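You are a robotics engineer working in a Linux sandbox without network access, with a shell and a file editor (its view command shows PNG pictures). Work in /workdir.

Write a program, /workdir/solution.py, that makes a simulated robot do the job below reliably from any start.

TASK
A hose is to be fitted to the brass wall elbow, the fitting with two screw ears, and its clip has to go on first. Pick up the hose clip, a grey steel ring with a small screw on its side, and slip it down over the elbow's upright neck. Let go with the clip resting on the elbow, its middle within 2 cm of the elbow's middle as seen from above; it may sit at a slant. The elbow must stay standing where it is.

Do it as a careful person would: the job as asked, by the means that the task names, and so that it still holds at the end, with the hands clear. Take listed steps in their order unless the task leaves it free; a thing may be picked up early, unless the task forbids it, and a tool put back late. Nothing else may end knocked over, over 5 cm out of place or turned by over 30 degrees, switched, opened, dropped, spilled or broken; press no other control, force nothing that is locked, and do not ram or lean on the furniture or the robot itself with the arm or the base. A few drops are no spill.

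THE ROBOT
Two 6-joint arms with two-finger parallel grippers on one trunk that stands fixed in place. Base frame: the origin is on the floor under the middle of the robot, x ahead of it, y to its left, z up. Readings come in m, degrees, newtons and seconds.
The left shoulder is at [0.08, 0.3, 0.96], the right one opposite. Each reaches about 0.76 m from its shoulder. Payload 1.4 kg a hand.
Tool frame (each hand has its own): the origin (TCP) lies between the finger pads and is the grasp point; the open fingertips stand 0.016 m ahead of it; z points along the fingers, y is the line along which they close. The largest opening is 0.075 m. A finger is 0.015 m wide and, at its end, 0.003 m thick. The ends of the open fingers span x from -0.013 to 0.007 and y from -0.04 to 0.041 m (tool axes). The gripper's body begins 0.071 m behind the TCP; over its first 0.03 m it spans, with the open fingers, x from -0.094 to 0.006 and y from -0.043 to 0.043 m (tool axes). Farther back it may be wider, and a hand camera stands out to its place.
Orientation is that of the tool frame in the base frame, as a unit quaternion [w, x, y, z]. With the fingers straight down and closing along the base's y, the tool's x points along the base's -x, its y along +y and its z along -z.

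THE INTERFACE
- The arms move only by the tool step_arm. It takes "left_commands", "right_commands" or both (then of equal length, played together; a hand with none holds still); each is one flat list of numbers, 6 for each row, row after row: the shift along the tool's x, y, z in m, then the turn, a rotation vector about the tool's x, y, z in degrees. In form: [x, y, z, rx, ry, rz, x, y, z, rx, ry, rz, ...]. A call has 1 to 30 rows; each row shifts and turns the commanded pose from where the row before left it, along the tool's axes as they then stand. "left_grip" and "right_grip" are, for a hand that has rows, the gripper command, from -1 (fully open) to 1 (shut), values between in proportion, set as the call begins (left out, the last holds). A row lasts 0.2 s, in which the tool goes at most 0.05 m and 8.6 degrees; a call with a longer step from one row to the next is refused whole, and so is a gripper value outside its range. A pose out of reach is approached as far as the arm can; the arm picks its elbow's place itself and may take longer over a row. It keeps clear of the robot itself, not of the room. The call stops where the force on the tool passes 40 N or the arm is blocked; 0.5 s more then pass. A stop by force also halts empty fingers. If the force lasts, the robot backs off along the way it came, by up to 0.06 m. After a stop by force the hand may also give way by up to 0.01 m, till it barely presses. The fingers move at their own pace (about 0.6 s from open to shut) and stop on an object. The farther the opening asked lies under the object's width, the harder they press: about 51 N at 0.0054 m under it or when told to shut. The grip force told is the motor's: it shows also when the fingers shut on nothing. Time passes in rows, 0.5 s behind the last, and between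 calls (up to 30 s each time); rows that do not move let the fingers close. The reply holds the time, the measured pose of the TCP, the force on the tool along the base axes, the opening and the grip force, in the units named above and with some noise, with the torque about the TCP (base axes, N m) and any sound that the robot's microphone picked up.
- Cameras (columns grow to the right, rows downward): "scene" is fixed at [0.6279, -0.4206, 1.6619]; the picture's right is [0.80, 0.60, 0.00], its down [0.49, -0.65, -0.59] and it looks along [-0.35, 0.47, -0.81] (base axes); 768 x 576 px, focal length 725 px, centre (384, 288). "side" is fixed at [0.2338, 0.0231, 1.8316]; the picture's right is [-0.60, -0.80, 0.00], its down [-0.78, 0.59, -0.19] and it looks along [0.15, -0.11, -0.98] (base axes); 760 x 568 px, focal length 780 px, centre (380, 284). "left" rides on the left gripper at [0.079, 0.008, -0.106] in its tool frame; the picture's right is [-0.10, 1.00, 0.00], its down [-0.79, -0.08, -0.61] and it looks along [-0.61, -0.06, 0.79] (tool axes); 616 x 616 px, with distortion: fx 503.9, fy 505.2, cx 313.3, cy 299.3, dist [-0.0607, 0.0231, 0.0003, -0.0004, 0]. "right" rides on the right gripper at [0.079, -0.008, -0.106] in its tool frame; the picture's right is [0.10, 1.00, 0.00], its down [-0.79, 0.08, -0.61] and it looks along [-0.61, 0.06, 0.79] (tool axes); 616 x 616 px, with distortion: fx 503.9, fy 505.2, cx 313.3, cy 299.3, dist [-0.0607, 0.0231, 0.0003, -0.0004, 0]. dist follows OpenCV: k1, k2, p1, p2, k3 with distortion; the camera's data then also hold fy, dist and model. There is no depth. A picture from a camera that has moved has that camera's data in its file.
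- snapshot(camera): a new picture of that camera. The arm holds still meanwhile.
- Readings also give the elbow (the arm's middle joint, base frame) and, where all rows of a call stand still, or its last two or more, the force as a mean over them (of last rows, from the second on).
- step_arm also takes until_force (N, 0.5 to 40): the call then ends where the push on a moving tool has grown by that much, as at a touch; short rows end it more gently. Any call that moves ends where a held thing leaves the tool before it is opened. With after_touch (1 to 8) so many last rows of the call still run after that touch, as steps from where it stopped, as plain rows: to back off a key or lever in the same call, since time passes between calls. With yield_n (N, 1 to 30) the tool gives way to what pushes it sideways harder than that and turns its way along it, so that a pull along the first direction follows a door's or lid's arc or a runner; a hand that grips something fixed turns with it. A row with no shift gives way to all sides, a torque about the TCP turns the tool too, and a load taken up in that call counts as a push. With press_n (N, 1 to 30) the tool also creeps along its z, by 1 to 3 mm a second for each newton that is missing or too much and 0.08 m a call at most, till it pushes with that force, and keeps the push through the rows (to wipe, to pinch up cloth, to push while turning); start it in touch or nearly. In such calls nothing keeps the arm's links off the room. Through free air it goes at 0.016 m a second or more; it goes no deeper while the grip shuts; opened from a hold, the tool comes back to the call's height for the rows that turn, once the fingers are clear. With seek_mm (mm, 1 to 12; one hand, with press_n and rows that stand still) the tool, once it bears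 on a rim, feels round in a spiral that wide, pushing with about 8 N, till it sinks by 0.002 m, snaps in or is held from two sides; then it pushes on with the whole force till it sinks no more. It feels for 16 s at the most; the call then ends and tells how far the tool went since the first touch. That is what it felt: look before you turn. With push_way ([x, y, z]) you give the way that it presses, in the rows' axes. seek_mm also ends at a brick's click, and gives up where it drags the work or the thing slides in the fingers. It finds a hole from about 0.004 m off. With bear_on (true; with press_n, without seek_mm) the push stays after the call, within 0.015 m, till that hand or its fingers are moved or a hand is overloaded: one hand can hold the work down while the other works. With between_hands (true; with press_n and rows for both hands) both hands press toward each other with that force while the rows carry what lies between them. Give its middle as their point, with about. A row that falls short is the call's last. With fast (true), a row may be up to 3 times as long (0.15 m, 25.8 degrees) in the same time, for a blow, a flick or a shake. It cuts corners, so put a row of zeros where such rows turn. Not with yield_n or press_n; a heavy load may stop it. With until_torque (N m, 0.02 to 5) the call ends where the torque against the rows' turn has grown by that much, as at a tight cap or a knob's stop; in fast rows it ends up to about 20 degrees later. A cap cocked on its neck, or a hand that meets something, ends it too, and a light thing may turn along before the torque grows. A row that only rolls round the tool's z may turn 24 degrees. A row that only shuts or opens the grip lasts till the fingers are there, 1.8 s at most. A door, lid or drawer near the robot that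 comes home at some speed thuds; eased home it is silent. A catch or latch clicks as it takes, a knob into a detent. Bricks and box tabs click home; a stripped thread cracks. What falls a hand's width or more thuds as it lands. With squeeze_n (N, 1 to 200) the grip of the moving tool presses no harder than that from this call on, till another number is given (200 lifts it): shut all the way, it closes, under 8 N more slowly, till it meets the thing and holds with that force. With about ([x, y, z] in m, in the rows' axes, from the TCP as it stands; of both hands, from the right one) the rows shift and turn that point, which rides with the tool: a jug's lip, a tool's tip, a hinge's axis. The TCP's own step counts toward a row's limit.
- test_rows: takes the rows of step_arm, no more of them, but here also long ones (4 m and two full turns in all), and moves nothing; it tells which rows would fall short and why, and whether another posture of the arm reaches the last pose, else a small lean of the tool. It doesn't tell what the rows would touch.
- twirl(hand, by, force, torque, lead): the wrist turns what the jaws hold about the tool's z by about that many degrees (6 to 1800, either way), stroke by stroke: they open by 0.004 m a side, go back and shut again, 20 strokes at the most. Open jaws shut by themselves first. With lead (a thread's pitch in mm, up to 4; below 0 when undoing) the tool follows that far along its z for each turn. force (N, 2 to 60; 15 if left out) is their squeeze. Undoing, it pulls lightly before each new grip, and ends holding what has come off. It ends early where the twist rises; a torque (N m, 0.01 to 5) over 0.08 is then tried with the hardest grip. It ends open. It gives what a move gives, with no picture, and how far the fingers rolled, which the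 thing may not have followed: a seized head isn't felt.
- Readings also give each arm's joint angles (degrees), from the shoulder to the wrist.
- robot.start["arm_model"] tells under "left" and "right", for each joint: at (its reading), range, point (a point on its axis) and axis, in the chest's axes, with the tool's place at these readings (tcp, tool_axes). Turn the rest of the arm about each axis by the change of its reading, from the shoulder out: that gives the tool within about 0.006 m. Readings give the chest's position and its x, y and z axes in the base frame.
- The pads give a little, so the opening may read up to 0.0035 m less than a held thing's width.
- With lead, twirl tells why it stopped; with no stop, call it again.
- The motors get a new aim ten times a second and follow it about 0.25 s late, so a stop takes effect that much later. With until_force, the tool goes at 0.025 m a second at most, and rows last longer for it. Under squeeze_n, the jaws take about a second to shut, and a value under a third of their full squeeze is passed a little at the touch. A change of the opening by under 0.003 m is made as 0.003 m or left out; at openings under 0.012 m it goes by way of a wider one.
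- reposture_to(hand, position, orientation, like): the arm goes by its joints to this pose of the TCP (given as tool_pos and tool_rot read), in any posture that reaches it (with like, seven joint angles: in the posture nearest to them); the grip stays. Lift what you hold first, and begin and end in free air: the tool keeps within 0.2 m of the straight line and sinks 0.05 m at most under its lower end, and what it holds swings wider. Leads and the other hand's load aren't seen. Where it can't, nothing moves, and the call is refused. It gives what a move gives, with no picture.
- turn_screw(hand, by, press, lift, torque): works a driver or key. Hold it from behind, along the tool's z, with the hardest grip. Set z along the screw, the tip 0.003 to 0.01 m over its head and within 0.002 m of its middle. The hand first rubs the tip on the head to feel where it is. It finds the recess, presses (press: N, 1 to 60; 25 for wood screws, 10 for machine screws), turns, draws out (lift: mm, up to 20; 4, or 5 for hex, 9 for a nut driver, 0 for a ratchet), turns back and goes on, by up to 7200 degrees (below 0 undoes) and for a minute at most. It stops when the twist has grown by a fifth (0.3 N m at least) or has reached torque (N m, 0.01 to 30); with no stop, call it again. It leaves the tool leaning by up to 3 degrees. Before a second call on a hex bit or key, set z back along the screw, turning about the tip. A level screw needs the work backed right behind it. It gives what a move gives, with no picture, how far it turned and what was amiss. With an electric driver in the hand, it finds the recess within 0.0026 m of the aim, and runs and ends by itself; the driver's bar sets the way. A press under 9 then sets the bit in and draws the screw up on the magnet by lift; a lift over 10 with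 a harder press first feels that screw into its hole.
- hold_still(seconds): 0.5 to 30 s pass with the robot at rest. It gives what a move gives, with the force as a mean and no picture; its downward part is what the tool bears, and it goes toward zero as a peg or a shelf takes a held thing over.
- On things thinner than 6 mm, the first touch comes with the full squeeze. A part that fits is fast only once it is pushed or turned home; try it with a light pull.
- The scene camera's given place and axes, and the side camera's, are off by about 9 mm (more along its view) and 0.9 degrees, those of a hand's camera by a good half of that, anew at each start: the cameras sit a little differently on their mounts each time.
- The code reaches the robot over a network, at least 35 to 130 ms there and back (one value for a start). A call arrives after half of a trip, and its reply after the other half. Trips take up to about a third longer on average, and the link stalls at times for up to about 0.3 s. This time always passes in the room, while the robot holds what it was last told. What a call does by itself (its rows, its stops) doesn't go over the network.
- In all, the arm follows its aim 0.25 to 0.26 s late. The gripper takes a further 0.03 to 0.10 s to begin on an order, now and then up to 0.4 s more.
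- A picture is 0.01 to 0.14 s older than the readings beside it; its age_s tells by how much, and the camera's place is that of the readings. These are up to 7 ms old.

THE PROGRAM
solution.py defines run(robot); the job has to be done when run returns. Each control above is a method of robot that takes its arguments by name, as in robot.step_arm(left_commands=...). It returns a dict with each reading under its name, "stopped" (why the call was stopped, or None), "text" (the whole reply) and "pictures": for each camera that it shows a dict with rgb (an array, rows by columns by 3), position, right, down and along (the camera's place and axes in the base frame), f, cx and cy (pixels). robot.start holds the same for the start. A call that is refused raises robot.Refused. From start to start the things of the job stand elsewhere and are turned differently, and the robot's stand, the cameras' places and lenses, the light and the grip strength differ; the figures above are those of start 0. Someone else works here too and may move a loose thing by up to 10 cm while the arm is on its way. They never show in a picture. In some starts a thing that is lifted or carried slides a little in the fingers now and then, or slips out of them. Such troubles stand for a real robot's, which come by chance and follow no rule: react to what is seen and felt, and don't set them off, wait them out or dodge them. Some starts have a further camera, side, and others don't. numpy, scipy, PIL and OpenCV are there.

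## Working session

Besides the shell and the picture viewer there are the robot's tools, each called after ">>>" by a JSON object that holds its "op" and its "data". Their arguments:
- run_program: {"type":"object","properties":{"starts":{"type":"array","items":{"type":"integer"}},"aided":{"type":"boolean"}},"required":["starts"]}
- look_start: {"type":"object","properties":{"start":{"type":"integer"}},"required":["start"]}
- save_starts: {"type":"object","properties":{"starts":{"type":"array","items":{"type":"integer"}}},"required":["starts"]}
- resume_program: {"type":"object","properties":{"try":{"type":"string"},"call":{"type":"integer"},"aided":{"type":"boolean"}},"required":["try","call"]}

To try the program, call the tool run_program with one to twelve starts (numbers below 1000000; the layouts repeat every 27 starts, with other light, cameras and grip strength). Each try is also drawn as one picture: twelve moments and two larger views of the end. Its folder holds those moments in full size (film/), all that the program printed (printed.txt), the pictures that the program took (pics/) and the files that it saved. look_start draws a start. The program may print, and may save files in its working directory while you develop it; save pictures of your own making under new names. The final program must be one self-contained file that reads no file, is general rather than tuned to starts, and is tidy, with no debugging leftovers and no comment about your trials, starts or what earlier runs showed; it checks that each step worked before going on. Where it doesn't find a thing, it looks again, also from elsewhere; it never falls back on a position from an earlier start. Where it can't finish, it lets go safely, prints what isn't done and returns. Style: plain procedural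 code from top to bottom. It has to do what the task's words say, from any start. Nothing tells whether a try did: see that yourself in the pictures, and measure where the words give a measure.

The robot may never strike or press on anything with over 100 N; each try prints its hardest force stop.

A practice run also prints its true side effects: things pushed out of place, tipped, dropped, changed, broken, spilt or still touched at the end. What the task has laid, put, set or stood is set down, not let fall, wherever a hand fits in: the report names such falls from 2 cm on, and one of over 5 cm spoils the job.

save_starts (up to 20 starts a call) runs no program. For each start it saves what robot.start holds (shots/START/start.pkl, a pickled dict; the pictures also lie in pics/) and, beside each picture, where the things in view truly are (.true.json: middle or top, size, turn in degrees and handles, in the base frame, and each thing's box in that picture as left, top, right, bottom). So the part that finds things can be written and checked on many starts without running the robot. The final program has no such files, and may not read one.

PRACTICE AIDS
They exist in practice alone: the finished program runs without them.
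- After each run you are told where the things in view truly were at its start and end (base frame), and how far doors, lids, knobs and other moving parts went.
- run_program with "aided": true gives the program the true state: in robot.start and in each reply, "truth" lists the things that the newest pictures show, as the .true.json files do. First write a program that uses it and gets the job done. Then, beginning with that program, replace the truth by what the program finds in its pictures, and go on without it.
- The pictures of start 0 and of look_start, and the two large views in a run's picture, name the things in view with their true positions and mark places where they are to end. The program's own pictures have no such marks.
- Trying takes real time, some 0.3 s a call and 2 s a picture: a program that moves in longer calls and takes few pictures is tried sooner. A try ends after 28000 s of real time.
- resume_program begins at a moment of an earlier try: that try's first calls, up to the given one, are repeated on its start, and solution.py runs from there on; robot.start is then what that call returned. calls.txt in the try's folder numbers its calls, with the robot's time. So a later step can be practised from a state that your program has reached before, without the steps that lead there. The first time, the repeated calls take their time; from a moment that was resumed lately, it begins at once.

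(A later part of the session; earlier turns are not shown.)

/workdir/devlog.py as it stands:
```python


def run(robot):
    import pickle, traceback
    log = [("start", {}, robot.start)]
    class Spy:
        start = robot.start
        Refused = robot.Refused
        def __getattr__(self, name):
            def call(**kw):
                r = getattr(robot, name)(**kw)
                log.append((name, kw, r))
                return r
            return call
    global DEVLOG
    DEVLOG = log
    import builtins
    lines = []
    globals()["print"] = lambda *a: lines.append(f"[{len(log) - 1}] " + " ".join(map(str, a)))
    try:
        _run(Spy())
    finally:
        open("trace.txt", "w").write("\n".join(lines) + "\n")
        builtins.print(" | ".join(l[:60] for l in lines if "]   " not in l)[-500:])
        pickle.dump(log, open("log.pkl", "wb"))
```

```bash
cd /workdir && ls && cat build.sh && wc -l src/*.py solution.py
```

```text
arm.py
both.pkl
build.sh
cal.py
cal2.py
common.py
data.py
devlog.py
dv.py
exp.py
exp2.py
exp_swing.py
fr.py
hook_drop.py
hook_put.py
hook_stand.py
hook_toss.py
kin.py
lag.py
mkneck.py
mkset.py
mkstand.py
mont.py
moves.pkl
neck.pkl
pics
plot.py
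rel.py
replay.py
runs
set.pkl
shots
show.py
sol.py
sol_v2_ok.py
solution.py
solution_toss.py
src
src_v1
src_v2
src_v3
src_v4
src_v5
stand.pkl
start0
summ.py
t1.py
t10.py
t11.py
t12.py
t13.py
t14.py
t15.py
t16.py
t17.py
t18.py
t19.py
t2.py
t20.py
t21.py
t22.py
t3.py
t30.py
t31.py
t32.py
t33.py
t34.py
t35.py
t36.py
t37.py
t38.py
t39.py
t4.py
t40.py
t5.py
t50.py
t51.py
t52.py
t53.py
t54.py
t55.py
t56.py
t57.py
t58.py
t59.py
t6.py
t60.py
t61.py
t62.py
t63.py
t64.py
t65.py
t7.py
t70.py
t71.py
t72.py
t73.py
t74.py
t75.py
t76.py
t77.py
t78.py
t79.py
t8.py
t80.py
t81.py
t82.py
t83.py
t84.py
t85.py
t86.py
t87.py
t88.py
t89.py
t9.py
t90.py
t91.py
t92.py
t93.py
t94.py
t95.py
t96.py
t97.py
t98.py
t99.py
v
vis.py
wig.py
yaw.pkl
#!/bin/bash
# sol.py = clean program; solution.py = dev (with spy, "# dev" lines kept) unless "final"; extra arg = hook file
cd /workdir; cat src/*.py | grep -v '# dev$' > sol.py
if [ "$1" = final ]; then cp sol.py solution.py; else cat src/*.py | sed 's/^def run(robot)/def _run(robot)/' > solution.py; cat $1 devlog.py >> solution.py; fi
  141 src/a_head.py
  333 src/b_vision.py
  172 src/c_arm.py
  380 src/d_job.py
 1020 solution.py
 2046 total
```

```bash
cd /workdir && sed -n 1,520p solution.py
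```

```text
"""Slips the hose clip over the upright neck of the brass wall elbow.

Both parts are found by fitting their outlines to the pictures. The hand camera guides the grasp and the
fitting step by step, since the arm's own readings are less exact than the play between ring and neck.
Lengths are in metres and angles in degrees, unless a rotation vector is meant.
"""
from itertools import product

import cv2
import numpy as np
from scipy.spatial.transform import Rotation

UP = np.array([0.0, 0.0, 1.0])
COUNTER = 0.90
WORK_AREA = np.array([[0.30, -0.52], [0.80, 0.52]])

# The clip's frame lies in the middle of its upper rim, with x toward the screw.
RING_OUTER, RING_INNER, BAND, RIM_HEIGHT, STANDING_HEIGHT = 0.021, 0.020, 0.0086, 0.0097, 0.023
# The elbow's frame lies in the middle of its top face, with x along the side outlet.
COLLAR, ELBOW_SPAN, ELBOW_HEIGHT, OUTLET_HEIGHT = 0.01588, 0.027, 0.0335, 0.021

# The lowest corner of the fingers, in the tool frame.
TIP = np.array([0.006, 0.0, 0.016])
FULL_OPENING, LOOSE_OPENING, SQUEEZE = 0.075, 0.064, 25
# The joints that move, and how far friction makes each of them trail its command.
JOINTS, LAG = [0, 1, 3, 4, 5, 6], np.array([0.15, 0.68, 0.38, 0.33, 0.2, 0.25])

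# Heights over the counter: of the fingertips for looking and for the grasp, and of the carried ring's lower edge.
SURVEY_HEIGHT, LOOK_HEIGHT, GRASP_HEIGHT, CARRY_HEIGHT = 0.18, 0.11, 0.0015, 0.062
# Places that the hand cameras look at to cover the counter within reach.
SURVEY = [(0.6, -0.08), (0.58, -0.3), (0.45, -0.3), (0.45, -0.08), (0.45, 0.12), (0.45, 0.32), (0.58, 0.32), (0.6, 0.12)]
# How far the hand may lean outward: more lean gives more reach, but brings the camera down to the counter.
LEANS = range(22, 50, 3)
# The most that the arm's readings may be tilted, and the most that the clip may slide and tip in the fingers.
MOST_TILT, MOST_SLIDE, MOST_TIP = 18, 0.0045, 12
ATTEMPTS = 16
# Where the ring is aimed, ahead of the neck's middle and beside it, each time that it has met the neck's top.
AIMS = 0.0015 * np.array([[0, 0], [1, 0], [-1, 0], [2, 0], [-2, 0], [0, 1], [0, -1]])

# What a picture shows on the inner side of an edge.
EITHER, LIGHTER, DARKER, BRASS = 0, 1, -1, 2


# ---------------------------------------------------------------- geometry

def turn(vector):
    return Rotation.from_rotvec(vector).as_matrix()


def turn_between(start, end):
    return Rotation.from_matrix(end @ start.T).as_rotvec()


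def angle_between(start, end):
    return np.degrees(np.linalg.norm(turn_between(start, end)))


def yawed(angle):
    return turn(np.radians(angle) * UP)


def levelling(normal):
    """The shortest rotation vector that sets a normal upright."""
    return np.cross(normal, UP) / np.sinc(np.arccos(np.clip(normal[2], -0.99, 1)) / np.pi)


def slant(thing):
    return np.degrees(np.linalg.norm(levelling(thing["axes"][:, 2])))


def level(angle):
    return np.array([np.cos(np.radians(angle)), np.sin(np.radians(angle)), 0.0])


def bearing(vector):
    return np.degrees(np.arctan2(vector[1], vector[0]))


def wrapped(angle):
    return (angle + 180) % 360 - 180


def apart(one, other):
    """Distance as seen from above."""
    return np.linalg.norm((one - other)[..., :2], axis=-1)


def at_height(point, height):
    return np.array([point[0], point[1], COUNTER + height])


def placed(thing, points):
    return thing["centre"] + points @ thing["axes"].T


def relative(thing, frame):
    return {"centre": (thing["centre"] - frame["centre"]) @ frame["axes"], "axes": frame["axes"].T @ thing["axes"]}


def carried(thing, frame):
    return {"centre": placed(frame, thing["centre"]), "axes": frame["axes"] @ thing["axes"]}


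def circle(radius, z, x=0.0, y=0.0):
    angle = np.radians(np.arange(0, 360, 7.5))
    return np.column_stack([x + radius * np.cos(angle), y + radius * np.sin(angle), np.full(len(angle), z)])


def box(xs, ys, zs):
    return np.array([[x, y, z] for x in xs for y in ys for z in zs])


# ---------------------------------------------------------------- shapes, as convex parts

RING = np.vstack([circle(RING_OUTER, 0), circle(RING_OUTER, -BAND)])
HOUSING = np.vstack([box((0.021, 0.028), (-0.0068, 0.0068), (-0.0002, -0.0092)),
                     box((0.0222, 0.0268), (-0.008, 0.008), (-0.0002, -0.0092)),
                     box((0.0222, 0.0268), (-0.0068, 0.0068), (0.001, -0.0104))])
HOUSING_TOP = box((0.0219, 0.0271), (-0.0074, 0.0074), (0.0008,))
SCREW_HEAD = np.vstack([circle(0.004, y, 0.0248, -0.0043)[::8, [0, 2, 1]] for y in (0.008, 0.0146)])
CLIP_PARTS = [np.roll(RING.reshape(2, -1, 3), k, 1)[:, :2].reshape(-1, 3) for k in range(len(RING) // 2)] + [HOUSING, SCREW_HEAD]
ELBOW_PARTS = [
    np.vstack([circle(COLLAR, 0), circle(0.0154, -0.0074)]),
    np.vstack([circle(0.01185, -0.003), circle(0.01185, -0.0191), circle(0.0107, -0.0304)]),
    np.vstack([circle(0.0103, x, -0.0225)[:, ::-1] for x in (0, 0.0249)]),
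    np.vstack([circle(radius, z, 0, y) for z in (-0.0297, -0.0328)
               for radius, y in ((0.0068, 0.0197), (0.0068, -0.0197), (0.0101, 0))]),
]
BORE = circle(0.01, -0.0003)
EAR_HOLES = [circle(0.0033, -0.0297, 0, y) for y in (0.0197, -0.0197)]
FINGER = np.vstack([box((0.006, -0.004), (0.0003, 0.0026), (0.016,)), box((0.007, -0.015), (0, 0.0072), (-0.009,))])
UNDERSIDE = np.array([0.0, 0.0, -RIM_HEIGHT])
# The parts of the half-open hand that come lowest, in the tool frame: fingers and camera.
LOW_PARTS = np.vstack([box((0.006, -0.004), (-0.035, 0.035), (0.016,)), box((0.007, -0.015), (-0.04, 0.04), (-0.009,)),
                       box((0.007,), (-0.046, 0.046), (-0.03, -0.05)), box((0.065, 0.093), (-0.02, 0, 0.02), (-0.096, -0.12))])


def finger(side, opening):
    return (FINGER + [0, opening / 2, 0]) * [1, side, 1]


# ---------------------------------------------------------------- pictures

def view_of(picture):
    """A picture's camera, with its brightness and its brass colour after a white balance."""
    rgb = picture["rgb"].astype(np.float32)
    lighter = rgb[rgb.mean(2) >= np.percentile(rgb.mean(2), 55)]
    rgb = cv2.GaussianBlur(rgb * (128 / np.maximum(np.median(lighter, axis=0), 1)), (0, 0), 0.6)
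    axes = Rotation.from_matrix([picture["right"], picture["down"], picture["along"]]).as_matrix()
    return {"eye": np.array(picture["position"]), "axes": axes, "centre": np.array([picture["cx"], picture["cy"]]) - 0.5,
            "focal": np.array([picture["f"], picture.get("fy", picture["f"])]), "dist": np.array(picture.get("dist", [0.0] * 5)),
            "grey": rgb.mean(2), "brass": rgb @ np.float32([-0.6, 2.0, -1.4]), "warm": (rgb[..., 0] - rgb[..., 2]) / (rgb.mean(2) + 10),
            "cover": np.full(rgb.shape[:2], 9, np.float32), "doubt": (0.02, 0.002, 0.01, 0.3), "pitches": [0]}


def project(view, points):
    seen = (points - view["eye"]) @ view["axes"].T
    depth = np.maximum(seen[..., 2], 1e-3)
    x, y = np.clip(seen[..., 0] / depth, -2, 2), np.clip(seen[..., 1] / depth, -2, 2)
    k1, k2, p1, p2, k3 = view["dist"]
    rr = x * x + y * y
    radial = 1 + rr * (k1 + rr * (k2 + rr * k3))
    bent = [x * radial + 2 * p1 * x * y + p2 * (rr + 2 * x * x), y * radial + 2 * p2 * x * y + p1 * (rr + 2 * y * y)]
    return np.stack(bent, -1) * view["focal"] + view["centre"]


def ray(view, pixel):
    flat = cv2.undistortPoints(np.reshape((pixel - view["centre"]) / view["focal"], (1, 1, 2)), np.eye(3), view["dist"])
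    return np.append(flat, 1) @ view["axes"]


def sample(image, pixels):
    return cv2.remap(image, pixels.astype(np.float32), None, cv2.INTER_CUBIC, borderMode=cv2.BORDER_REPLICATE)


def visible(view, points):
    pixels = project(view, points)
    inside = ((pixels > 2) & (pixels < np.array(view["grey"].shape[::-1]) - 3)).all(-1)
    index = np.where(inside[..., None], pixels, 0).astype(int)
    return inside & (np.linalg.norm(points - view["eye"], axis=-1) < view["cover"][index[..., 1], index[..., 0]])


def facing(view, points, normal):
    """The cosine between a normal and the way from these points to the camera."""
    return (view["eye"] - points) @ normal / np.linalg.norm(view["eye"] - points, axis=-1)


def paint(image, view, points, value):
    return cv2.fillConvexPoly(image, cv2.convexHull(np.int32(project(view, points) * 16)), float(value), shift=4)


def behind(view, thing, parts):
    """The same view, in which a thing's parts hide what lies farther from the camera than they do."""
    cover = view["cover"].copy()
    depths = [np.linalg.norm(placed(thing, part).mean(0) - view["eye"]) for part in parts]
    for k in np.argsort(depths)[::-1]:
        paint(cover, view, placed(thing, parts[k]), depths[k])
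    return dict(view, cover=cv2.erode(cover, np.ones((7, 7))))


def as_far_as(view, point):
    """The same view without what lies well beyond a point, since distant clutter can pass for a ring."""
    return dict(view, cover=np.minimum(view["cover"], np.float32(np.linalg.norm(point - view["eye"]) + 0.1)))


# ---------------------------------------------------------------- fitting outlines

def outline(see, points):
    return points[cv2.convexHull(see(points).astype(np.float32), clockwise=True, returnPoints=False)[:, 0]]


def inward_of(sides):
    return sides[:, ::-1] * [1, -1] / (np.linalg.norm(sides, axis=1)[:, None] + 1e-9)


def within(see, loop, edges, margin):
    """Which edge points lie more than `margin` pixels inside a convex loop."""
    corners = see(loop)
    inward = inward_of(np.roll(corners, -1, 0) - corners)
    return (see(edges[:, :3]) @ inward.T - (corners * inward).sum(1)).min(1) > margin


def trace(see, loop, kind):
    """Evenly spaced rows along a loop: the point, its inward direction in the picture, and the kind of edge."""
    loop = np.vstack([loop, loop[:1]])
    run = np.r_[0, np.cumsum(np.linalg.norm(np.diff(loop, axis=0), axis=1))]
    at = np.arange(0.0006, run[-1], 0.0012)
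    sides = np.diff(see(loop), axis=0)[np.searchsorted(run, at) - 1]
    return np.column_stack([np.interp(at, run, column) for column in loop.T] + [inward_of(sides), np.full(len(at), kind)])


def clear_of(see, edges, loops):
    for loop in loops:
        edges = edges[~within(see, loop, edges, -1)]
    return edges


def ring_edges(see):
    mouth = circle(RING_INNER, 0)
    wall, floor = trace(see, outline(see, RING), EITHER), trace(see, circle(RING_INNER, -BAND), EITHER)
    return np.vstack([trace(see, circle(RING_OUTER, 0), LIGHTER), trace(see, mouth, DARKER),
                      wall[wall[:, 2] < -0.001], floor[within(see, mouth, floor, 1)]])


def band_edges(see):
    """The ring's edges where its rim doesn't face up to the light."""
    return ring_edges(see) * [1, 1, 1, 1, 1, EITHER]


def screw_edges(see):
    ring, housing, head = (outline(see, part) for part in (RING, HOUSING, SCREW_HEAD))
    return np.vstack([trace(see, outline(see, HOUSING_TOP), LIGHTER), clear_of(see, trace(see, housing, LIGHTER), [ring, head]),
                      clear_of(see, trace(see, head, LIGHTER), [ring, housing])])


def clip_edges(see):
    return np.vstack([clear_of(see, ring_edges(see), [outline(see, HOUSING), outline(see, SCREW_HEAD)]), screw_edges(see)])


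def elbow_edges(see):
    loops = [outline(see, part) for part in ELBOW_PARTS]
    face = trace(see, circle(COLLAR, 0), LIGHTER)
    return np.vstack([trace(see, BORE, DARKER), face[within(see, loops[0], face, 2)]]
                     + [clear_of(see, trace(see, hole, DARKER), loops[:-1]) for hole in EAR_HOLES]
                     + [clear_of(see, trace(see, loop, BRASS), loops[:k] + loops[k + 1:]) for k, loop in enumerate(loops)])


def edge_candidates(view, pixels, edges, reach):
    """Offsets across each expected edge at which the picture has an edge of that kind, and their strength (0 to 1)."""
    steps = np.arange(-reach - 0.5, reach + 0.51, 0.5)
    inward, kind = edges[:, None, 3:5], edges[:, 5:6]
    line, along = pixels[:, None] + steps[:, None] * inward, inward[..., ::-1] * [1, -1]
    profile = sum(np.where(kind == BRASS, sample(view["brass"], line + k * along), sample(view["grey"], line + k * along))
                  for k in (-1, 0, 1)) / 3
    slope = profile[:, 2:] - profile[:, :-2]
    slope = np.where(kind == EITHER, np.abs(slope), np.maximum(slope * np.sign(kind), 0))
    before, here, after = slope[:, :-2], slope[:, 1:-1], slope[:, 2:]
    peak = (here > before) & (here >= after)
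    offsets = steps[2:-2] + peak * 0.25 * (after - before) / np.maximum(2 * here - before - after, 1e-6)
    return offsets, peak * here ** 2 / (here ** 2 + 36)


def fit(view, shape, guess, reach=0.001, doubt=None):
    """Moves a guessed pose till the shape's edges lie on the picture's; the score tells how many of them do.

    `reach` is about how far off the guess may look, `doubt` how far its place, height, tilt and spin (radians) may be off.
    """
    prior = 1 / np.repeat(doubt or view["doubt"], [2, 1, 2, 1]) ** 2
    centre, axes = guess["centre"], guess["axes"]
    widest = max(1.4, reach * view["focal"][0] / np.linalg.norm(centre - view["eye"]))
    for width in [*np.geomspace(widest, 0.7, int(3 * np.log(widest / 0.7)) + 2), 0.7]:
        edges = shape(lambda points: project(view, centre + points @ axes.T))
        spokes = edges[:, :3] @ axes.T
        pixels, shown = project(view, centre + spokes), visible(view, centre + spokes)
        if shown.mean() < 0.3:
            return dict(guess, score=0.0)
        edges, spokes, pixels = edges[shown], spokes[shown], pixels[shown]
        offsets, strength = edge_candidates(view, pixels, edges, np.ceil(2.5 * width))
        motions = list(np.eye(3)) + [np.cross(axis, spokes) for axis in np.eye(3)]
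        jacobian = np.column_stack([((project(view, centre + spokes + 1e-5 * motion) - pixels) * edges[:, 3:5]).sum(1) / 1e-5
                                    for motion in motions])
        drift = np.r_[centre - guess["centre"], turn_between(guess["axes"], axes)]
        change = np.zeros(6)
        for _ in range(5):
            votes = strength * np.exp(-0.5 * ((offsets - (jacobian @ change)[:, None]) / width) ** 2)
            weight = votes.sum(1) / (votes.sum(1) + 0.3) / width ** 2
            target = (votes * offsets).sum(1) / (votes.sum(1) + 1e-9)
            change = np.linalg.solve(jacobian.T * weight @ jacobian + np.diag(prior), jacobian.T @ (weight * target) - prior * drift)
        centre, axes = centre + change[:3], turn(change[3:]) @ axes
    return {"centre": centre, "axes": axes, "score": votes.max(1).mean() * min(1, shown.mean() / 0.6)}


def best_of(fits, least):
    """The best fit if it is good enough, else None."""
    return max((found for found in fits if found and found["score"] >= least), key=lambda found: found["score"], default=None)


# ---------------------------------------------------------------- finding the parts

def edge_field(image):
    """Complex numbers of size 0 to 1 for the strength of the edge at each pixel, at twice the angle of its normal."""
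    slope = cv2.Sobel(image, -1, 1, 0) + 1j * cv2.Sobel(image, -1, 0, 1)
    return slope ** 2 / (np.abs(slope) ** 2 + 30 ** 2)


def ring_places(view, pitch, count):
    """Poses with edges all round a circle of the clip's size, in a top view of the counter pitched about the camera."""
    axes = turn(np.radians(pitch) * level(bearing(view["axes"][0])))
    xs, ys = (np.arange(low, high, 0.001) for low, high in WORK_AREA.T)
    flat = np.stack(np.broadcast_arrays(xs, ys[:, None], COUNTER + RIM_HEIGHT), -1)
    grid = view["eye"] + (flat - view["eye"]) @ axes.T
    pixels = project(view, grid)
    coloured = sample(cv2.blur(view["warm"], (5, 5)), pixels) > 0.35
    usable = visible(view, grid) & ~coloured & (apart(flat, view["eye"]) < 3 * (view["eye"][2] - COUNTER))
    lines = usable * edge_field(sample(cv2.GaussianBlur(view["grey"], (0, 0), 0.7), pixels))
    spokes = np.arange(-29, 30) + 1j * np.arange(-29, 30)[:, None]
    ring = np.exp(-0.5 * ((np.abs(spokes) - 1000 * RING_OUTER + 0.5) / 1.6) ** 2 + 2j * np.angle(spokes))
    response = cv2.filter2D(lines.real, -1, ring.real) + cv2.filter2D(lines.imag, -1, ring.imag)
    peaks = usable & (response > 0) & (response == cv2.dilate(response, np.ones((7, 7))))
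    return [{"centre": place, "axes": axes} for place in grid[peaks][np.argsort(-response[peaks])[:count]]]


def with_screw(view, ring):
    """Turns a ring's frame about its axis till the screw fits too."""
    def support(axes):
        edges = screw_edges(lambda points: project(view, ring["centre"] + points @ axes.T))
        points = ring["centre"] + edges[:, :3] @ axes.T
        offsets, strength = edge_candidates(view, project(view, points), edges, 4)
        return (visible(view, points) * (strength ** 2 * np.exp(-0.5 * (offsets / 1.8) ** 2)).max(1)).sum() / (len(edges) + 10)
    turns = [ring["axes"] @ yawed(angle) for angle in range(0, 360, 3)]
    return fit(view, clip_edges, dict(ring, axes=max(turns, key=support)), 0)


def as_steel(view, ring):
    """The same fit, scored down by the colour of the ring's near wall; the far wall may mirror the brass."""
    wall = placed(ring, circle(RING_OUTER, -BAND / 2))
    near = wall[np.argsort(np.linalg.norm(wall - view["eye"], axis=1))[:len(wall) // 2]]
    return dict(ring, score=ring["score"] - 1.5 * max(0, np.median(sample(view["warm"], project(view, near)[None])) - 0.15))


def spot_clip(view):
    guesses = [guess for pitch in view["pitches"] for guess in ring_places(view, pitch, 6)]
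    ring = best_of([as_steel(view, fit(view, ring_edges, guess, 0.002)) for guess in guesses], 0.3)
    return ring and best_of([as_steel(view, with_screw(view, ring))], 0.4)


def spot_tipped_ring(view, middles, normals):
    """The ring, if it shows about one of these middles with one of these normals, and not edge on."""
    lines = edge_field(cv2.GaussianBlur(view["grey"], (0, 0), 0.7))
    lines = cv2.GaussianBlur(np.dstack([lines.real, lines.imag]), (0, 0), 1)
    rims = np.array([circle(RING_OUTER - 0.0005, z)[::2] for z in (BAND / 2, -BAND / 2)])
    support, guesses = [], []
    for normal in normals:
        pixels = project(view, middles[:, None, None] + rims @ turn(levelling(normal)))
        along = (np.roll(pixels, 1, 2) - np.roll(pixels, -1, 2)) @ [1, 1j]
        found = sample(lines, pixels.reshape(len(middles), -1, 2)) @ [1, 1j]
        arcs = -(found.reshape(along.shape) * np.exp(-2j * np.angle(along))).real.reshape(-1, 2, 8, 3).mean((1, 3))
        support.append(np.sqrt(np.maximum(arcs, 0)).mean(1) * (np.abs(facing(view, middles, normal)) > 0.15))
    support = np.array(support) * visible(view, middles)
    for _ in range(60):
        i, k = np.unravel_index(support.argmax(), support.shape)
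        normal = normals[i] * np.sign(facing(view, middles[k], normals[i]))
        guesses.append({"centre": middles[k] + BAND / 2 * normal, "axes": turn(-levelling(normal))})
        support[np.ix_(np.abs(normals @ normal) > 0.95, np.linalg.norm(middles - middles[k], axis=1) < 0.007)] = 0
    rings = [as_steel(view, fit(view, band_edges, guess, 0.002)) for guess in guesses]
    return best_of([ring for ring in rings if facing(view, ring["centre"], ring["axes"][:, 2]) > 0.12], 0.48)


def spot_standing_ring(view, point, span):
    steps = np.arange(-span, span, 0.002)
    normals = np.array([level(angle) for angle in range(0, 180, 10)])
    return spot_tipped_ring(view, at_height(point, STANDING_HEIGHT) + box(steps, steps, (0,)), normals)


def is_hooked(view, elbow):
    """Whether the ring shows with one side still up on the neck's top."""
    steps = np.arange(-0.016, 0.017, 0.002)
    normals = [turn(np.radians(tilt) * level(angle)) @ UP for tilt in range(10, 71, 10) for angle in range(0, 360, 600 // tilt)]
    ring = spot_tipped_ring(view, placed(elbow, box(steps, steps, (-0.009, -0.003, 0.003))), np.array(normals))
    return bool(ring) and placed(ring, RING)[:, 2].max() > elbow["centre"][2] + 0.01


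def brass_places(view, count):
    """Places on the counter with a patch of brass colour of about the elbow's size, the most strongly coloured first."""
    patches = []
    for share in (0.1, 0.22):
        brass = (cv2.blur(view["brass"] - share * view["grey"], (3, 3)) > 7) & (view["warm"] > 1.4 * share)
        total, labels, stats, middles = cv2.connectedComponentsWithStats(np.uint8(brass))
        for label, height in product(range(1, total), (0.5 * ELBOW_HEIGHT, 0.85 * ELBOW_HEIGHT)):
            way, area = ray(view, middles[label]), stats[label, cv2.CC_STAT_AREA]
            depth = (COUNTER + height - view["eye"][2]) / min(way[2], -1e-3)
            place = at_height(view["eye"] + depth * way, ELBOW_HEIGHT)
            size = area * (depth / view["focal"][0]) ** 2
            if area > 100 and 0.0003 < size < 0.003 and (WORK_AREA[0] < place[:2]).all() and (place[:2] < WORK_AREA[1]).all():
                patches.append((view["brass"][labels == label].mean(), place))
    return [place for _, place in sorted(patches, key=lambda patch: -patch[0])[:count]]


def spot_elbow(view):
    return best_of([fit(view, elbow_edges, {"centre": place, "axes": yawed(angle)}, 0.004)
                    for place in brass_places(view, 6) for angle in range(0, 360, 20)], 0.42)


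def follow_clip(view, clip):
    """The clip on the counter, near where it last was or anywhere else in the picture."""
    fits = [fit(view, clip_edges, clip, reach) for reach in (0.001, 0.003)]
    near = with_screw(view, best_of(fits, 0))
    return best_of([near], 0.5) or best_of([near, spot_clip(view)], 0.36)


def follow_grasped(view, guesses):
    """The clip just after the fingers have shut on it, near one of these poses."""
    fits = [fit(view, clip_edges, guess, reach, (0.003, 0.003, 0.03, 0.15)) for guess in guesses for reach in (0.001, 0.003)]
    return best_of([with_screw(view, best_of(fits, 0))], 0.28)


def follow_held(view, clip):
    """The clip in the fingers: where it last was, unless a pose that has slid or tipped a little fits clearly better."""
    stayed = fit(view, clip_edges, clip, 0, (0.0002, 0.0002, 0.005, 0.01))
    slid = [fit(view, clip_edges, dict(clip, centre=clip["centre"] - drop * UP), reach, (0.003, 0.003, 0.15, 0.05))
            for drop, reach in ((0, 0.001), (0, 0.003), (0.003, 0.002))]
    return best_of(slid, max(0.35, 1.2 * stayed["score"])) or best_of([stayed], 0.24)


def clip_on_neck(view, elbow, least):
    """The clip if it lies round the elbow's neck, with its higher side on the outlet; else None."""
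    view = dict(behind(view, elbow, ELBOW_PARTS[:3]), doubt=(0.002, 0.0015, 0.06, 0.3))
    guesses = [{"centre": np.array([0, aside, -0.003 - 0.018 * np.sin(tilt)]), "axes": yawed(angle) @ turn([0, -tilt, 0])}
               for tilt in np.radians([5, 16, 27]) for angle in (-20, 0, 20) for aside in (-0.002, 0, 0.002)]
    rings = sorted((fit(view, ring_edges, carried(guess, elbow), 0.0015) for guess in guesses), key=lambda ring: -ring["score"])
    clips = [with_screw(view, ring) for ring in rings[:4]]
    return best_of([clip for clip in clips if apart(clip["centre"], elbow["centre"]) < 0.008], least)


def camera_shift(view, hand):
    """How far the hand camera truly sits from its given place (tool axes), told by the open fingertips."""
    light = np.clip(view["grey"], 45, 95)
    rows, sums = [], []
    for side in (-1, 1):
        tip = placed(hand, TIP + [0, side * (FULL_OPENING / 2 + 0.0015), 0])
        pixel = project(view, tip)
        x, y = np.int32(pixel)
        pattern = paint(np.ones_like(light), view, placed(hand, finger(side, FULL_OPENING)), 0)[y - 12:y + 36, x - 24:x + 24]
        match = cv2.matchTemplate(light[y - 72:y + 96, x - 84:x + 84], pattern, cv2.TM_CCOEFF_NORMED)
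        _, quality, _, where = cv2.minMaxLoc(match)
        if quality < 0.75:
            return None
        way = ray(view, pixel + where - 60)
        across = np.eye(3) - np.outer(way, way) / (way @ way)
        rows.append(across)
        sums.append(across @ (tip - view["eye"]))
    return hand["axes"].T @ np.linalg.lstsq(np.vstack(rows), np.concatenate(sums), rcond=None)[0]


# ---------------------------------------------------------------- the arms

def new_arm(robot, hand):
    """An arm's joint model and readings. `tilt`, `rise` and `shifts` hold the errors that its camera shows in them."""
    model = robot.start["arm_model"][hand]
    chest, axes = np.array(robot.start["chest position"]), np.array(robot.start["chest axes"]).T
    arm = {"hand": hand, "reading": robot.start, "parked": False, "setbacks": 0,
           "tilt": np.eye(3), "rise": 0.0, "shifts": [], "lag": np.zeros(6),
           "rest": np.array(model["at"])[JOINTS], "range": np.array(model["range"])[JOINTS],
           "pivots": chest + np.array(model["point"])[JOINTS] @ axes.T, "spindles": np.array(model["axis"])[JOINTS] @ axes.T,
           "tcp": chest + axes @ model["tcp"], "tool": Rotation.from_matrix(axes @ np.array(model["tool_axes"]).T).as_matrix()}
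    view = view_of(robot.start["pictures"][hand])
    return dict(arm, camera=relative({"centre": view["eye"], "axes": view["axes"].T}, hand_of(arm)))


def opening_of(arm):
    return arm["reading"][arm["hand"] + "_grip_width"]


def hand_of(arm):
    """The tool frame as read, corrected in tilt and height."""
    w, x, y, z = arm["reading"][arm["hand"] + "_tool_rot"]
    return {"centre": arm["reading"][arm["hand"] + "_tool_pos"] + arm["rise"] * UP,
            "axes": arm["tilt"] @ Rotation.from_quat([x, y, z, w]).as_matrix()}


def tip_height(arm):
    return placed(hand_of(arm), TIP)[2] - COUNTER


def outward(arm, point):
    return bearing(point - arm["pivots"][0])


def hand_axes(heading, lean):
    """Fingers down and leaning toward a heading, closing across it, with the camera behind them."""
    cos, sin = np.cos(np.radians(lean)), np.sin(np.radians(lean))
    x, z = -cos * level(heading) - sin * UP, sin * level(heading) - cos * UP
    return np.column_stack([x, np.cross(z, x), z])


def hand_over(point, heading, lean, height):
    """The fingertips at a height over a point, drawn back enough for the camera to keep that point in sight."""
    axes, back = hand_axes(heading, lean), max(0, height - 0.025) * np.tan(np.radians(lean + 15))
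    return {"centre": at_height(point, height) - back * level(heading) - axes @ TIP, "axes": axes}
```

```bash
cd /workdir && sed -n 520,1020p solution.py
```

```text
def forward(arm, joints):
    axes, shift, pivots, spindles = np.eye(3), np.zeros(3), [], []
    turns = turn(arm["spindles"] * np.radians(joints - arm["rest"])[:, None])
    for pivot, spindle, own in zip(arm["pivots"], arm["spindles"], turns):
        pivots.append(axes @ pivot + shift)
        spindles.append(axes @ spindle)
        shift, axes = shift + axes @ (pivot - own @ pivot), axes @ own
    tcp = axes @ arm["tcp"] + shift
    return tcp, axes @ arm["tool"], np.vstack([np.cross(spindles, tcp - pivots).T, np.transpose(spindles)])


def has_posture(arm, hand, bend):
    """Whether the joint model gets to a pose with its joints clear of their stops and its middle joint still bent that much."""
    low, high = arm["range"].T + [[4], [-4]]
    low[2] = bend
    joints, weight = arm["rest"], np.repeat([1, 0.2], 3)
    for _ in range(20):
        tcp, axes, jacobian = forward(arm, joints)
        error = weight * np.r_[hand["centre"] - tcp, turn_between(axes, hand["axes"])]
        if np.linalg.norm(error) < 2e-4:
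            return True
        jacobian = weight[:, None] * jacobian
        step = np.degrees(np.linalg.solve(jacobian.T @ jacobian + 1e-5 * np.eye(6), jacobian.T @ error))
        joints = np.clip(joints + step * min(1, 20 / np.abs(step).max()), low, high)
    return False


def reaches(arm, hand, bend=30):
    """Whether a pose is within reach both as it truly is and as the arm reads it."""
    as_read = {"centre": hand["centre"] - arm["rise"] * UP, "axes": arm["tilt"].T @ hand["axes"]}
    return has_posture(arm, hand, bend) and has_posture(arm, as_read, bend)


def slack(arm, step):
    """The extra step that takes up the lag of the joints that a step turns round (shift and rotation vector, base axes)."""
    jacobian = forward(arm, np.array(arm["reading"][arm["hand"] + "_joint angles"])[JOINTS])[2]
    turns = np.degrees(np.linalg.lstsq(jacobian, step, rcond=None)[0])
    extra = np.minimum(1, np.abs(turns) / 0.3) * (LAG * np.sign(turns) - arm["lag"])
    arm["lag"] = np.clip(arm["lag"] + extra + turns, -LAG, LAG)
    return jacobian @ np.radians(extra)


def move(robot, arm, goal, point=TIP, pace=0.025):
    """Commands the step from the measured pose to the goal, so repeated calls work off sag and friction.

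    A slight turn is left out; `point` (tool frame) then still goes where the goal has it. False if stopped or refused.
    """
    hand = hand_of(arm)
    spin = hand["axes"].T @ turn_between(hand["axes"], goal["axes"])
    if np.degrees(np.linalg.norm(spin)) < 1.5:
        spin = np.zeros(3)
    shift = placed(goal, point) - hand["axes"] @ turn(spin) @ point - hand["centre"]
    count = int(min(28, max(np.linalg.norm(shift) / pace, np.degrees(np.linalg.norm(spin)) / 5))) + 1
    axes = arm["tilt"].T @ hand["axes"]
    extra = slack(arm, np.r_[shift, axes @ spin])
    rows = [np.r_[extra[:3] @ axes, np.degrees(extra[3:] @ axes)]]
    rows += [np.r_[shift @ axes @ turn(spin * k / count), np.degrees(spin)] / count for k in range(count)]
    try:
        arm["reading"] = robot.step_arm(**{arm["hand"] + "_commands": np.ravel(rows).tolist()})
    except robot.Refused:
        return False
    arm["parked"] = False
    if arm["reading"]["stopped"]:
        arm["reading"], arm["lag"] = robot.hold_still(seconds=1.5), np.zeros(6)
        return False
    return True


def shift_hand(robot, arm, shift):
    hand = hand_of(arm)
    return move(robot, arm, dict(hand, centre=hand["centre"] + shift), pace=0.004)


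def set_opening(robot, arm, opening):
    arm["reading"] = robot.step_arm(**{arm["hand"] + "_commands": [0.0] * 18, arm["hand"] + "_grip": 1 - 2 * opening / FULL_OPENING},
                                    squeeze_n=SQUEEZE)


def rise_to(robot, arm, height):
    """Lifts the fingertips to a height, drawing them in as far as the shorter reach up there demands."""
    for _ in range(3):
        hand, missing = hand_of(arm), height - tip_height(arm)
        if missing > 0.005:
            back = -level(outward(arm, hand["centre"]))
            goals = [dict(hand, centre=hand["centre"] + missing * (UP + share * back)) for share in (0, 0.2, 0.4, 0.6)]
            move(robot, arm, next((goal for goal in goals if reaches(arm, goal, bend=36)), goals[-1]), pace=0.012)


def park(robot, arm):
    """Takes the hand out of the other arm's way and out of the cameras' sight of the counter."""
    if not arm["parked"]:
        rise_to(robot, arm, 0.07)
        heading = 12 * np.sign(arm["pivots"][0][1])
        move(robot, arm, {"centre": at_height(arm["pivots"][0] + 0.22 * level(heading), 0.11), "axes": hand_axes(heading, 15)}, pace=0.035)
        arm["parked"] = True


def make_room(robot, arms, arm):
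    for other in arms:
        if other is not arm:
            park(robot, other)


def look(robot, arm):
    """A view from the hand camera, in the frame of hand_of."""
    view = view_of(robot.snapshot(camera=arm["hand"])["pictures"][arm["hand"]])
    hand = hand_of(arm)
    camera = carried(arm["camera"], hand)
    view.update(eye=camera["centre"], axes=camera["axes"].T, doubt=(0.02, 0.015, 0.1, 0.3), pitches=range(-15, 16, 3))
    shift = camera_shift(view, hand) if opening_of(arm) > FULL_OPENING - 0.001 else None
    if shift is not None:
        arm["shifts"].append(shift)
    if arm["shifts"]:
        view["eye"] = view["eye"] + hand["axes"] @ np.median(arm["shifts"], axis=0)
    return view


def align(arm, thing, height):
    """Corrects the arm's readings so that a thing seen on the counter stands level and at its height; returns it so."""
    in_hand = relative(thing, hand_of(arm))
    arm["tilt"] = turn(levelling(turn(levelling(thing["axes"][:, 2])) @ arm["tilt"][:, 2])).T
    arm["rise"] += COUNTER + height - carried(in_hand, hand_of(arm))["centre"][2]
    return dict(thing, **carried(in_hand, hand_of(arm)))


# ---------------------------------------------------------------- searching

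def look_at(robot, arms, point, height=LOOK_HEIGHT):
    """Brings the nearest hand's camera over a point of the counter. Returns the arm and its view, or None twice."""
    for arm in sorted(arms, key=lambda arm: apart(arm["pivots"][0], point) + 0.08 * arm["parked"]):
        for lean in LEANS:
            goal = hand_over(point, outward(arm, point), lean, height)
            if reaches(arm, goal):
                make_room(robot, arms, arm)
                rise_to(robot, arm, CARRY_HEIGHT)
                move(robot, arm, goal)
                return arm, as_far_as(look(robot, arm), point)
    return None, None


def fixed_views(robot):
    for camera in ("side", "scene"):
        if camera in robot.start["pictures"]:
            yield view_of(robot.snapshot(camera=camera)["pictures"][camera])


def views_of_counter(robot, arms):
    """Views from ever more places: the fixed cameras, the same with the arms out of the way, then the hands."""
    yield from fixed_views(robot)
    for arm in arms:
        park(robot, arm)
    yield from fixed_views(robot)
    for x, y in SURVEY:
        arm, view = look_at(robot, arms, np.array([x, y, COUNTER]), SURVEY_HEIGHT)
        if arm:
            yield view


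def search(robot, arms, spot, height):
    """Finds a thing that lies level on the counter and confirms it from close by. None if it shows nowhere."""
    for view in views_of_counter(robot, arms):
        hint = spot(view)
        arm, view = look_at(robot, arms, hint["centre"]) if hint else (None, None)
        thing = arm and spot(view)
        if thing and slant(thing) < MOST_TILT:
            return align(arm, thing, height)
    return None


# ---------------------------------------------------------------- picking the clip up

def grasp_pose(clip, grasp, height):
    """The hand on its way to a grasp across the ring; `turn` is its heading, counted from the screw's."""
    heading = bearing(clip["axes"][:, 0]) + grasp["turn"]
    middle = placed(clip, np.array([0.0035 * (abs(grasp["turn"]) == 90), 0, 0]))
    return hand_over(middle - 0.0015 * level(heading), heading, grasp["lean"], height)


def clearance(hand, elbow):
    points = placed(hand, LOW_PARTS)
    return np.maximum(apart(points, elbow["centre"]) - ELBOW_SPAN, points[:, 2] - elbow["centre"][2]).min()


def plan_grasp(arms, clip, elbow):
    """The most upright grasp within reach that misses the elbow, best by an arm that can also fit the clip.

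    The screw lies ahead of the fingers, behind them or flat against one, since at other angles it would twist the ring out.
    """
    options = []
    for arm, lean in product(arms, LEANS):
        fitting = hand_over(elbow["centre"], outward(arm, elbow["centre"]), lean, 0)
        fits_too = reaches(arm, dict(fitting, centre=fitting["centre"] + 0.048 * UP))
        cost = lean + max(0, lean - 37) + 4 * arm["parked"] + 10 * arm["setbacks"] + 50 * (not fits_too)
        for angle in (*range(-28, 43, 5), *range(162, 213, 5), -90, 90):
            grasp = {"arm": arm, "lean": lean, "turn": angle}
            aside = abs(wrapped(bearing(clip["axes"][:, 0]) + angle - outward(arm, clip["centre"])))
            room = aside < 75 and min(clearance(grasp_pose(clip, grasp, height), elbow) for height in (0, 0.025, 0.04))
            if room > 0.002:
                options.append((cost + 0.25 * aside + 4 * (abs(angle) == 90) + 1500 * max(0, 0.02 - room), grasp))
    grasps = [grasp for _, grasp in sorted(options, key=lambda option: option[0])]
    return next((grasp for grasp in grasps if reaches(grasp["arm"], grasp_pose(clip, grasp, 0.025))), None)


def come_down_on_clip(robot, clip, grasp):
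    """Lowers the open fingers round the clip, looking after each step.

    Returns whether they got there, and the clip as last seen (None if it is gone).
    """
    arm, height = grasp["arm"], 0.08
    for _ in range(20):
        if not move(robot, arm, grasp_pose(clip, grasp, height), pace=0.025 if height > 0.05 else 0.006):
            break
        seen = follow_clip(as_far_as(look(robot, arm), clip["centre"]), clip)
        if not seen or slant(seen) > MOST_TILT:
            return False, None
        moved = apart(seen["centre"], clip["centre"]) > 0.025 or angle_between(seen["axes"], clip["axes"]) > 20
        clip = align(arm, seen, RIM_HEIGHT)
        if moved or not reaches(arm, grasp_pose(clip, grasp, 0.01), bend=22):
            break
        height = tip_height(arm)
        off = apart(placed(hand_of(arm), TIP), placed(grasp_pose(clip, grasp, height), TIP))
        if height < GRASP_HEIGHT + 0.0017 and off < 0.003:
            return True, clip
        if height < 0.05 and opening_of(arm) > LOOSE_OPENING + 0.004:
            set_opening(robot, arm, LOOSE_OPENING)
        floor = GRASP_HEIGHT if off < 0.004 else min(0.018, height)
        height = max(floor, min(floor + 0.55 * (height - floor), height - 0.003))
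    return False, clip


def holds(arm):
    """Whether the fingers stand as far apart as the ring is wide, with or without its screw."""
    return 0.034 < opening_of(arm) < 0.054


def held_clip(arm):
    return carried(arm["held"], hand_of(arm))


def held_well(arm, view):
    """Brings the clip's pose in the hand up to date. False if it doesn't show near where it was grasped."""
    clip = follow_held(view, held_clip(arm))
    if not clip:
        return False
    arm["held"] = relative(clip, hand_of(arm))
    return (np.linalg.norm(arm["held"]["centre"] - arm["grasped"]["centre"]) < MOST_SLIDE
            and angle_between(arm["held"]["axes"], arm["grasped"]["axes"]) < MOST_TIP)


def close_and_lift(robot, arm, clip):
    """Shuts the fingers on the clip and lifts it. Returns whether it came along."""
    arm["held"] = relative(clip, hand_of(arm))
    set_opening(robot, arm, 0)
    arm["reading"] = robot.hold_still(seconds=0.8)
    if holds(arm):
        clip = follow_grasped(as_far_as(look(robot, arm), clip["centre"]), (clip, held_clip(arm))) or clip
        arm["held"] = arm["grasped"] = relative(clip, hand_of(arm))
        rise_to(robot, arm, CARRY_HEIGHT)
    return holds(arm)


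def let_go(robot, arm):
    if opening_of(arm) < LOOSE_OPENING - 0.004:
        set_opening(robot, arm, LOOSE_OPENING)
    rise_to(robot, arm, CARRY_HEIGHT)
    if opening_of(arm) < FULL_OPENING - 0.004:
        set_opening(robot, arm, FULL_OPENING)


# ---------------------------------------------------------------- a clip that has landed on its edge

def search_standing(robot, arm, origin, elbow):
    """Looks from several sides for the ring on its edge, along the way that it was carried from `origin`."""
    for share, aside in product((0.15, 0.7), (0, 0.07, -0.07)):
        point = origin + share * (elbow["centre"] - origin)
        _, view = look_at(robot, [arm], point + aside * level(outward(arm, point) + 90), 0.13)
        ring = view and spot_standing_ring(view, point, 0.13)
        if ring:
            return ring
    return None


def plan_push(arm, ring, elbow):
    """Hand poses for a push across a standing ring's top: clear of the elbow, and best toward the counter's middle."""
    middle, normal = placed(ring, -BAND / 2 * UP), level(bearing(ring["axes"][:, 2]))
    inward = normal * np.copysign(1, normal[0] * (WORK_AREA[:, 0].mean() - middle[0]))
    for way, lean in product((inward, -inward), LEANS):
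        start, end = middle - 0.035 * way, middle + 0.018 * way
        low = [hand_over(point, outward(arm, middle), lean, 0.025) for point in (start, end)]
        poses = [dict(low[0], centre=low[0]["centre"] + 0.04 * UP), *low]
        if (apart(np.array([start, middle, end]), elbow["centre"]).min() > 0.045
                and all(reaches(arm, pose) and clearance(pose, elbow) > 0 for pose in poses)):
            return poses
    return None


def lay_flat(robot, arm, origin, elbow):
    """Tips the clip over if it stands on its edge. Returns whether there was such a clip to push."""
    ring = search_standing(robot, arm, origin, elbow)
    poses = ring and plan_push(arm, ring, elbow)
    if poses:
        print("The clip stands on its edge; tipping it over.")
        set_opening(robot, arm, 0.02)
        for pose, pace in zip(poses, (0.025, 0.012, 0.005)):
            if not move(robot, arm, pose, pace=pace):
                break
        rise_to(robot, arm, CARRY_HEIGHT)
        set_opening(robot, arm, FULL_OPENING)
    return bool(poses)


# ---------------------------------------------------------------- fitting the clip

def carry_pose(arm, point, height):
    """The hand with the ring's lower edge at a height over a point: level, or tipped slightly if the reach needs that."""
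    held, heading = arm["held"], outward(arm, point)
    axes = hand_axes(heading, np.degrees(np.arctan2(-held["axes"][0, 2], -held["axes"][2, 2])))
    axes = turn(levelling(axes @ held["axes"][:, 2])) @ axes
    place = at_height(point, height) - 0.5 * max(0, height - 0.048) * level(heading)
    for tipped in (0, 3, 6, 9):
        tipped_axes = turn(np.radians(tipped) * level(heading - 90)) @ axes
        hand = {"centre": place - tipped_axes @ placed(held, UNDERSIDE), "axes": tipped_axes}
        if reaches(arm, hand, bend=24):
            return hand
    return None


def put_down(robot, arm, origin, elbow):
    """Lowers the clip to the counter on the way that it came from `origin`, as near the elbow as is safe and in reach."""
    arm["held"] = arm["grasped"]
    back, length = level(bearing(origin - elbow["centre"])), apart(origin, elbow["centre"])
    rise_to(robot, arm, CARRY_HEIGHT)
    for way in (*np.arange(0.12, length, 0.02), length):
        poses = [carry_pose(arm, elbow["centre"] + way * back, height) for height in (CARRY_HEIGHT, 0.03, 0.015, 0.007, 0.003)]
        if all(poses) and (way == length or clearance(poses[-1], elbow) > 0.02):
            for pose in (*poses, poses[-1]):
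                if holds(arm):
                    move(robot, arm, pose, placed(arm["held"], UNDERSIDE), pace=0.012)
            return


def hover_over_neck(robot, arm, elbow):
    """Carries the ring to above the neck and levels it there. Returns whether it got there with the elbow in sight."""
    height = CARRY_HEIGHT
    for _ in range(6):
        goal = carry_pose(arm, elbow["centre"], height)
        if not goal or not move(robot, arm, goal, placed(arm["held"], UNDERSIDE), pace=0.02) or not holds(arm):
            break
        view = look(robot, arm)
        if not held_well(arm, view):
            break
        seen = spot_elbow(behind(view, held_clip(arm), CLIP_PARTS))
        if not seen or slant(seen) > MOST_TILT:
            height += 0.012
            continue
        elbow.update(align(arm, seen, ELBOW_HEIGHT))
        goal, hand = carry_pose(arm, elbow["centre"], 0.052), hand_of(arm)
        if goal and apart(goal["centre"], hand["centre"]) < 0.015 and angle_between(goal["axes"], hand["axes"]) < 2.3:
            return True
        height = 0.056
    return False


def follow_elbow(arm, view, elbow):
    """Brings the elbow's pose up to date from a view past the held clip. False if it doesn't show."""
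    view = behind(view, held_clip(arm), CLIP_PARTS)
    seen = best_of([fit(view, elbow_edges, elbow, reach, (0.003, 0.003, 0.02, 0.05)) for reach in (0.001, 0.003)], 0.25)
    if seen:
        elbow.update(align(arm, seen, ELBOW_HEIGHT))
    return bool(seen)


def gap_over(arm, elbow):
    """How high the ring's lower edge is over the top of the neck."""
    return (placed(held_clip(arm), UNDERSIDE) - elbow["centre"])[2]


def lower_over_neck(robot, arm, elbow):
    """Steers the ring over the neck and down to the outlet, looking after each step. Returns whether it got there.

    `pushed` is how far the hand was told to sink while the ring did not, which tells that the ring bears on something.
    """
    ahead, depth = level(outward(arm, elbow["centre"])), ELBOW_HEIGHT - OUTLET_HEIGHT
    misses, pushed, past_collar = 0, 0.0, False
    for _ in range(60):
        aim = elbow["centre"] + AIMS[misses] @ [ahead, np.cross(UP, ahead)]
        error = (aim - placed(held_clip(arm), UNDERSIDE)) * [1, 1, 0]
        gap, off = gap_over(arm, elbow), np.linalg.norm(error)
        past_collar = gap < -0.008 and off < 0.007
        if gap < -0.003:
            if off > 0.007 or pushed > (0.004 if past_collar else 0.015) or gap < 0.001 - depth:
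                break
            sink = min(0.005, gap + depth + 0.001)
        elif pushed > 0.008 and gap < 0.002:
            misses, sink = misses + 1, -pushed - 0.007
            error, pushed = 0 * error, 0.0
            if misses == len(AIMS):
                break
        elif gap > 0.006:
            sink = max(0.003, 0.5 * (gap - 0.003))
        elif off < 0.001 or (gap < -0.001 and off < 0.002):
            sink = 0.004
        else:
            sink = 0.5 * (gap - 0.004)
        if not shift_hand(robot, arm, error - sink * UP) or not holds(arm):
            break
        view = look(robot, arm)
        if not held_well(arm, behind(view, elbow, ELBOW_PARTS[:2])) or not follow_elbow(arm, view, elbow):
            break
        sunk = gap - gap_over(arm, elbow)
        pushed = max(0, pushed + sink - sunk) if gap - sunk < 0.0015 and sunk < 0.002 else 0.0
    if past_collar:
        # A finger that still presses on the outlet would drag the elbow along as it opens.
        shift_hand(robot, arm, (pushed + 0.0015) * UP)
    return past_collar


def slip_over_neck(robot, arm, elbow):
    """Takes the lifted clip down round the neck, drawing back and coming again if it catches."""
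    for _ in range(3):
        if not (holds(arm) and held_well(arm, look(robot, arm)) and hover_over_neck(robot, arm, elbow)):
            break
        if lower_over_neck(robot, arm, elbow):
            return True
        rise_to(robot, arm, 0.05)
    return False


def is_fitted(robot, arms, elbow, least):
    """Looks from two heights whether the clip lies round the neck of the standing elbow, with at least that score."""
    for height in (0.07, LOOK_HEIGHT):
        arm, view = look_at(robot, arms, elbow["centre"], height)
        seen = arm and (best_of([fit(view, elbow_edges, elbow, 0.004)], 0.42) or spot_elbow(view))
        clip = seen and slant(seen) < MOST_TILT and clip_on_neck(view, seen, least)
        if seen and is_hooked(view, seen):
            print("The clip hangs on the top of the neck.")
            break
        if clip:
            print(f"The clip rests round the neck, {1000 * apart(clip['centre'], seen['centre']):.0f} mm off its middle.")
            return True
    return False


# ---------------------------------------------------------------- the job

def do_job(robot, arms):
    """Fits the clip, starting over after each setback. Returns None when it is done, else what is left undone."""
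    elbow = clip = arm = origin = None
    for _ in range(ATTEMPTS):
        elbow = elbow or search(robot, arms, spot_elbow, ELBOW_HEIGHT)
        if not elbow:
            return "the elbow was not found, so the clip is not on it"
        clip = clip or search(robot, arms, spot_clip, RIM_HEIGHT)
        if not clip:
            if origin is not None:
                make_room(robot, arms, arm)
                if lay_flat(robot, arm, origin, elbow):
                    continue
            return None if is_fitted(robot, arms, elbow, 0.42) else "the clip neither lies on the counter nor sits round the neck"
        grasp = plan_grasp(arms, clip, elbow)
        if not grasp:
            print("No hand can get round the clip where it lies.")
            clip = None
            continue

        arm = grasp["arm"]
        print(f"Reaching for the clip with the {arm['hand']} hand.")
        make_room(robot, arms, arm)
        rise_to(robot, arm, CARRY_HEIGHT)
        arrived, clip = come_down_on_clip(robot, clip, grasp)
        if not arrived:
            print("The clip is not where it was, or the way to it is blocked.")
            let_go(robot, arm)
            continue

        origin = clip["centre"]
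        lowered = close_and_lift(robot, arm, clip) and slip_over_neck(robot, arm, elbow)
        if not holds(arm):
            print("The clip is not in the fingers.")
        elif not lowered:
            print("The clip cannot be fitted as it is held; setting it down.")
            put_down(robot, arm, origin, elbow)
            arm["setbacks"] += 1
            elbow = None
        let_go(robot, arm)
        if lowered and is_fitted(robot, arms, elbow, 0.29):
            return None
        clip = None
    return "the clip could not be put on the elbow"


def run(robot):
    arms = [new_arm(robot, hand) for hand in ("left", "right")]
    for arm in arms:
        park(robot, arm)
    undone = do_job(robot, arms)
    for arm in arms:
        park(robot, arm)
    print(f"Not done: {undone}." if undone else "Done.")
```

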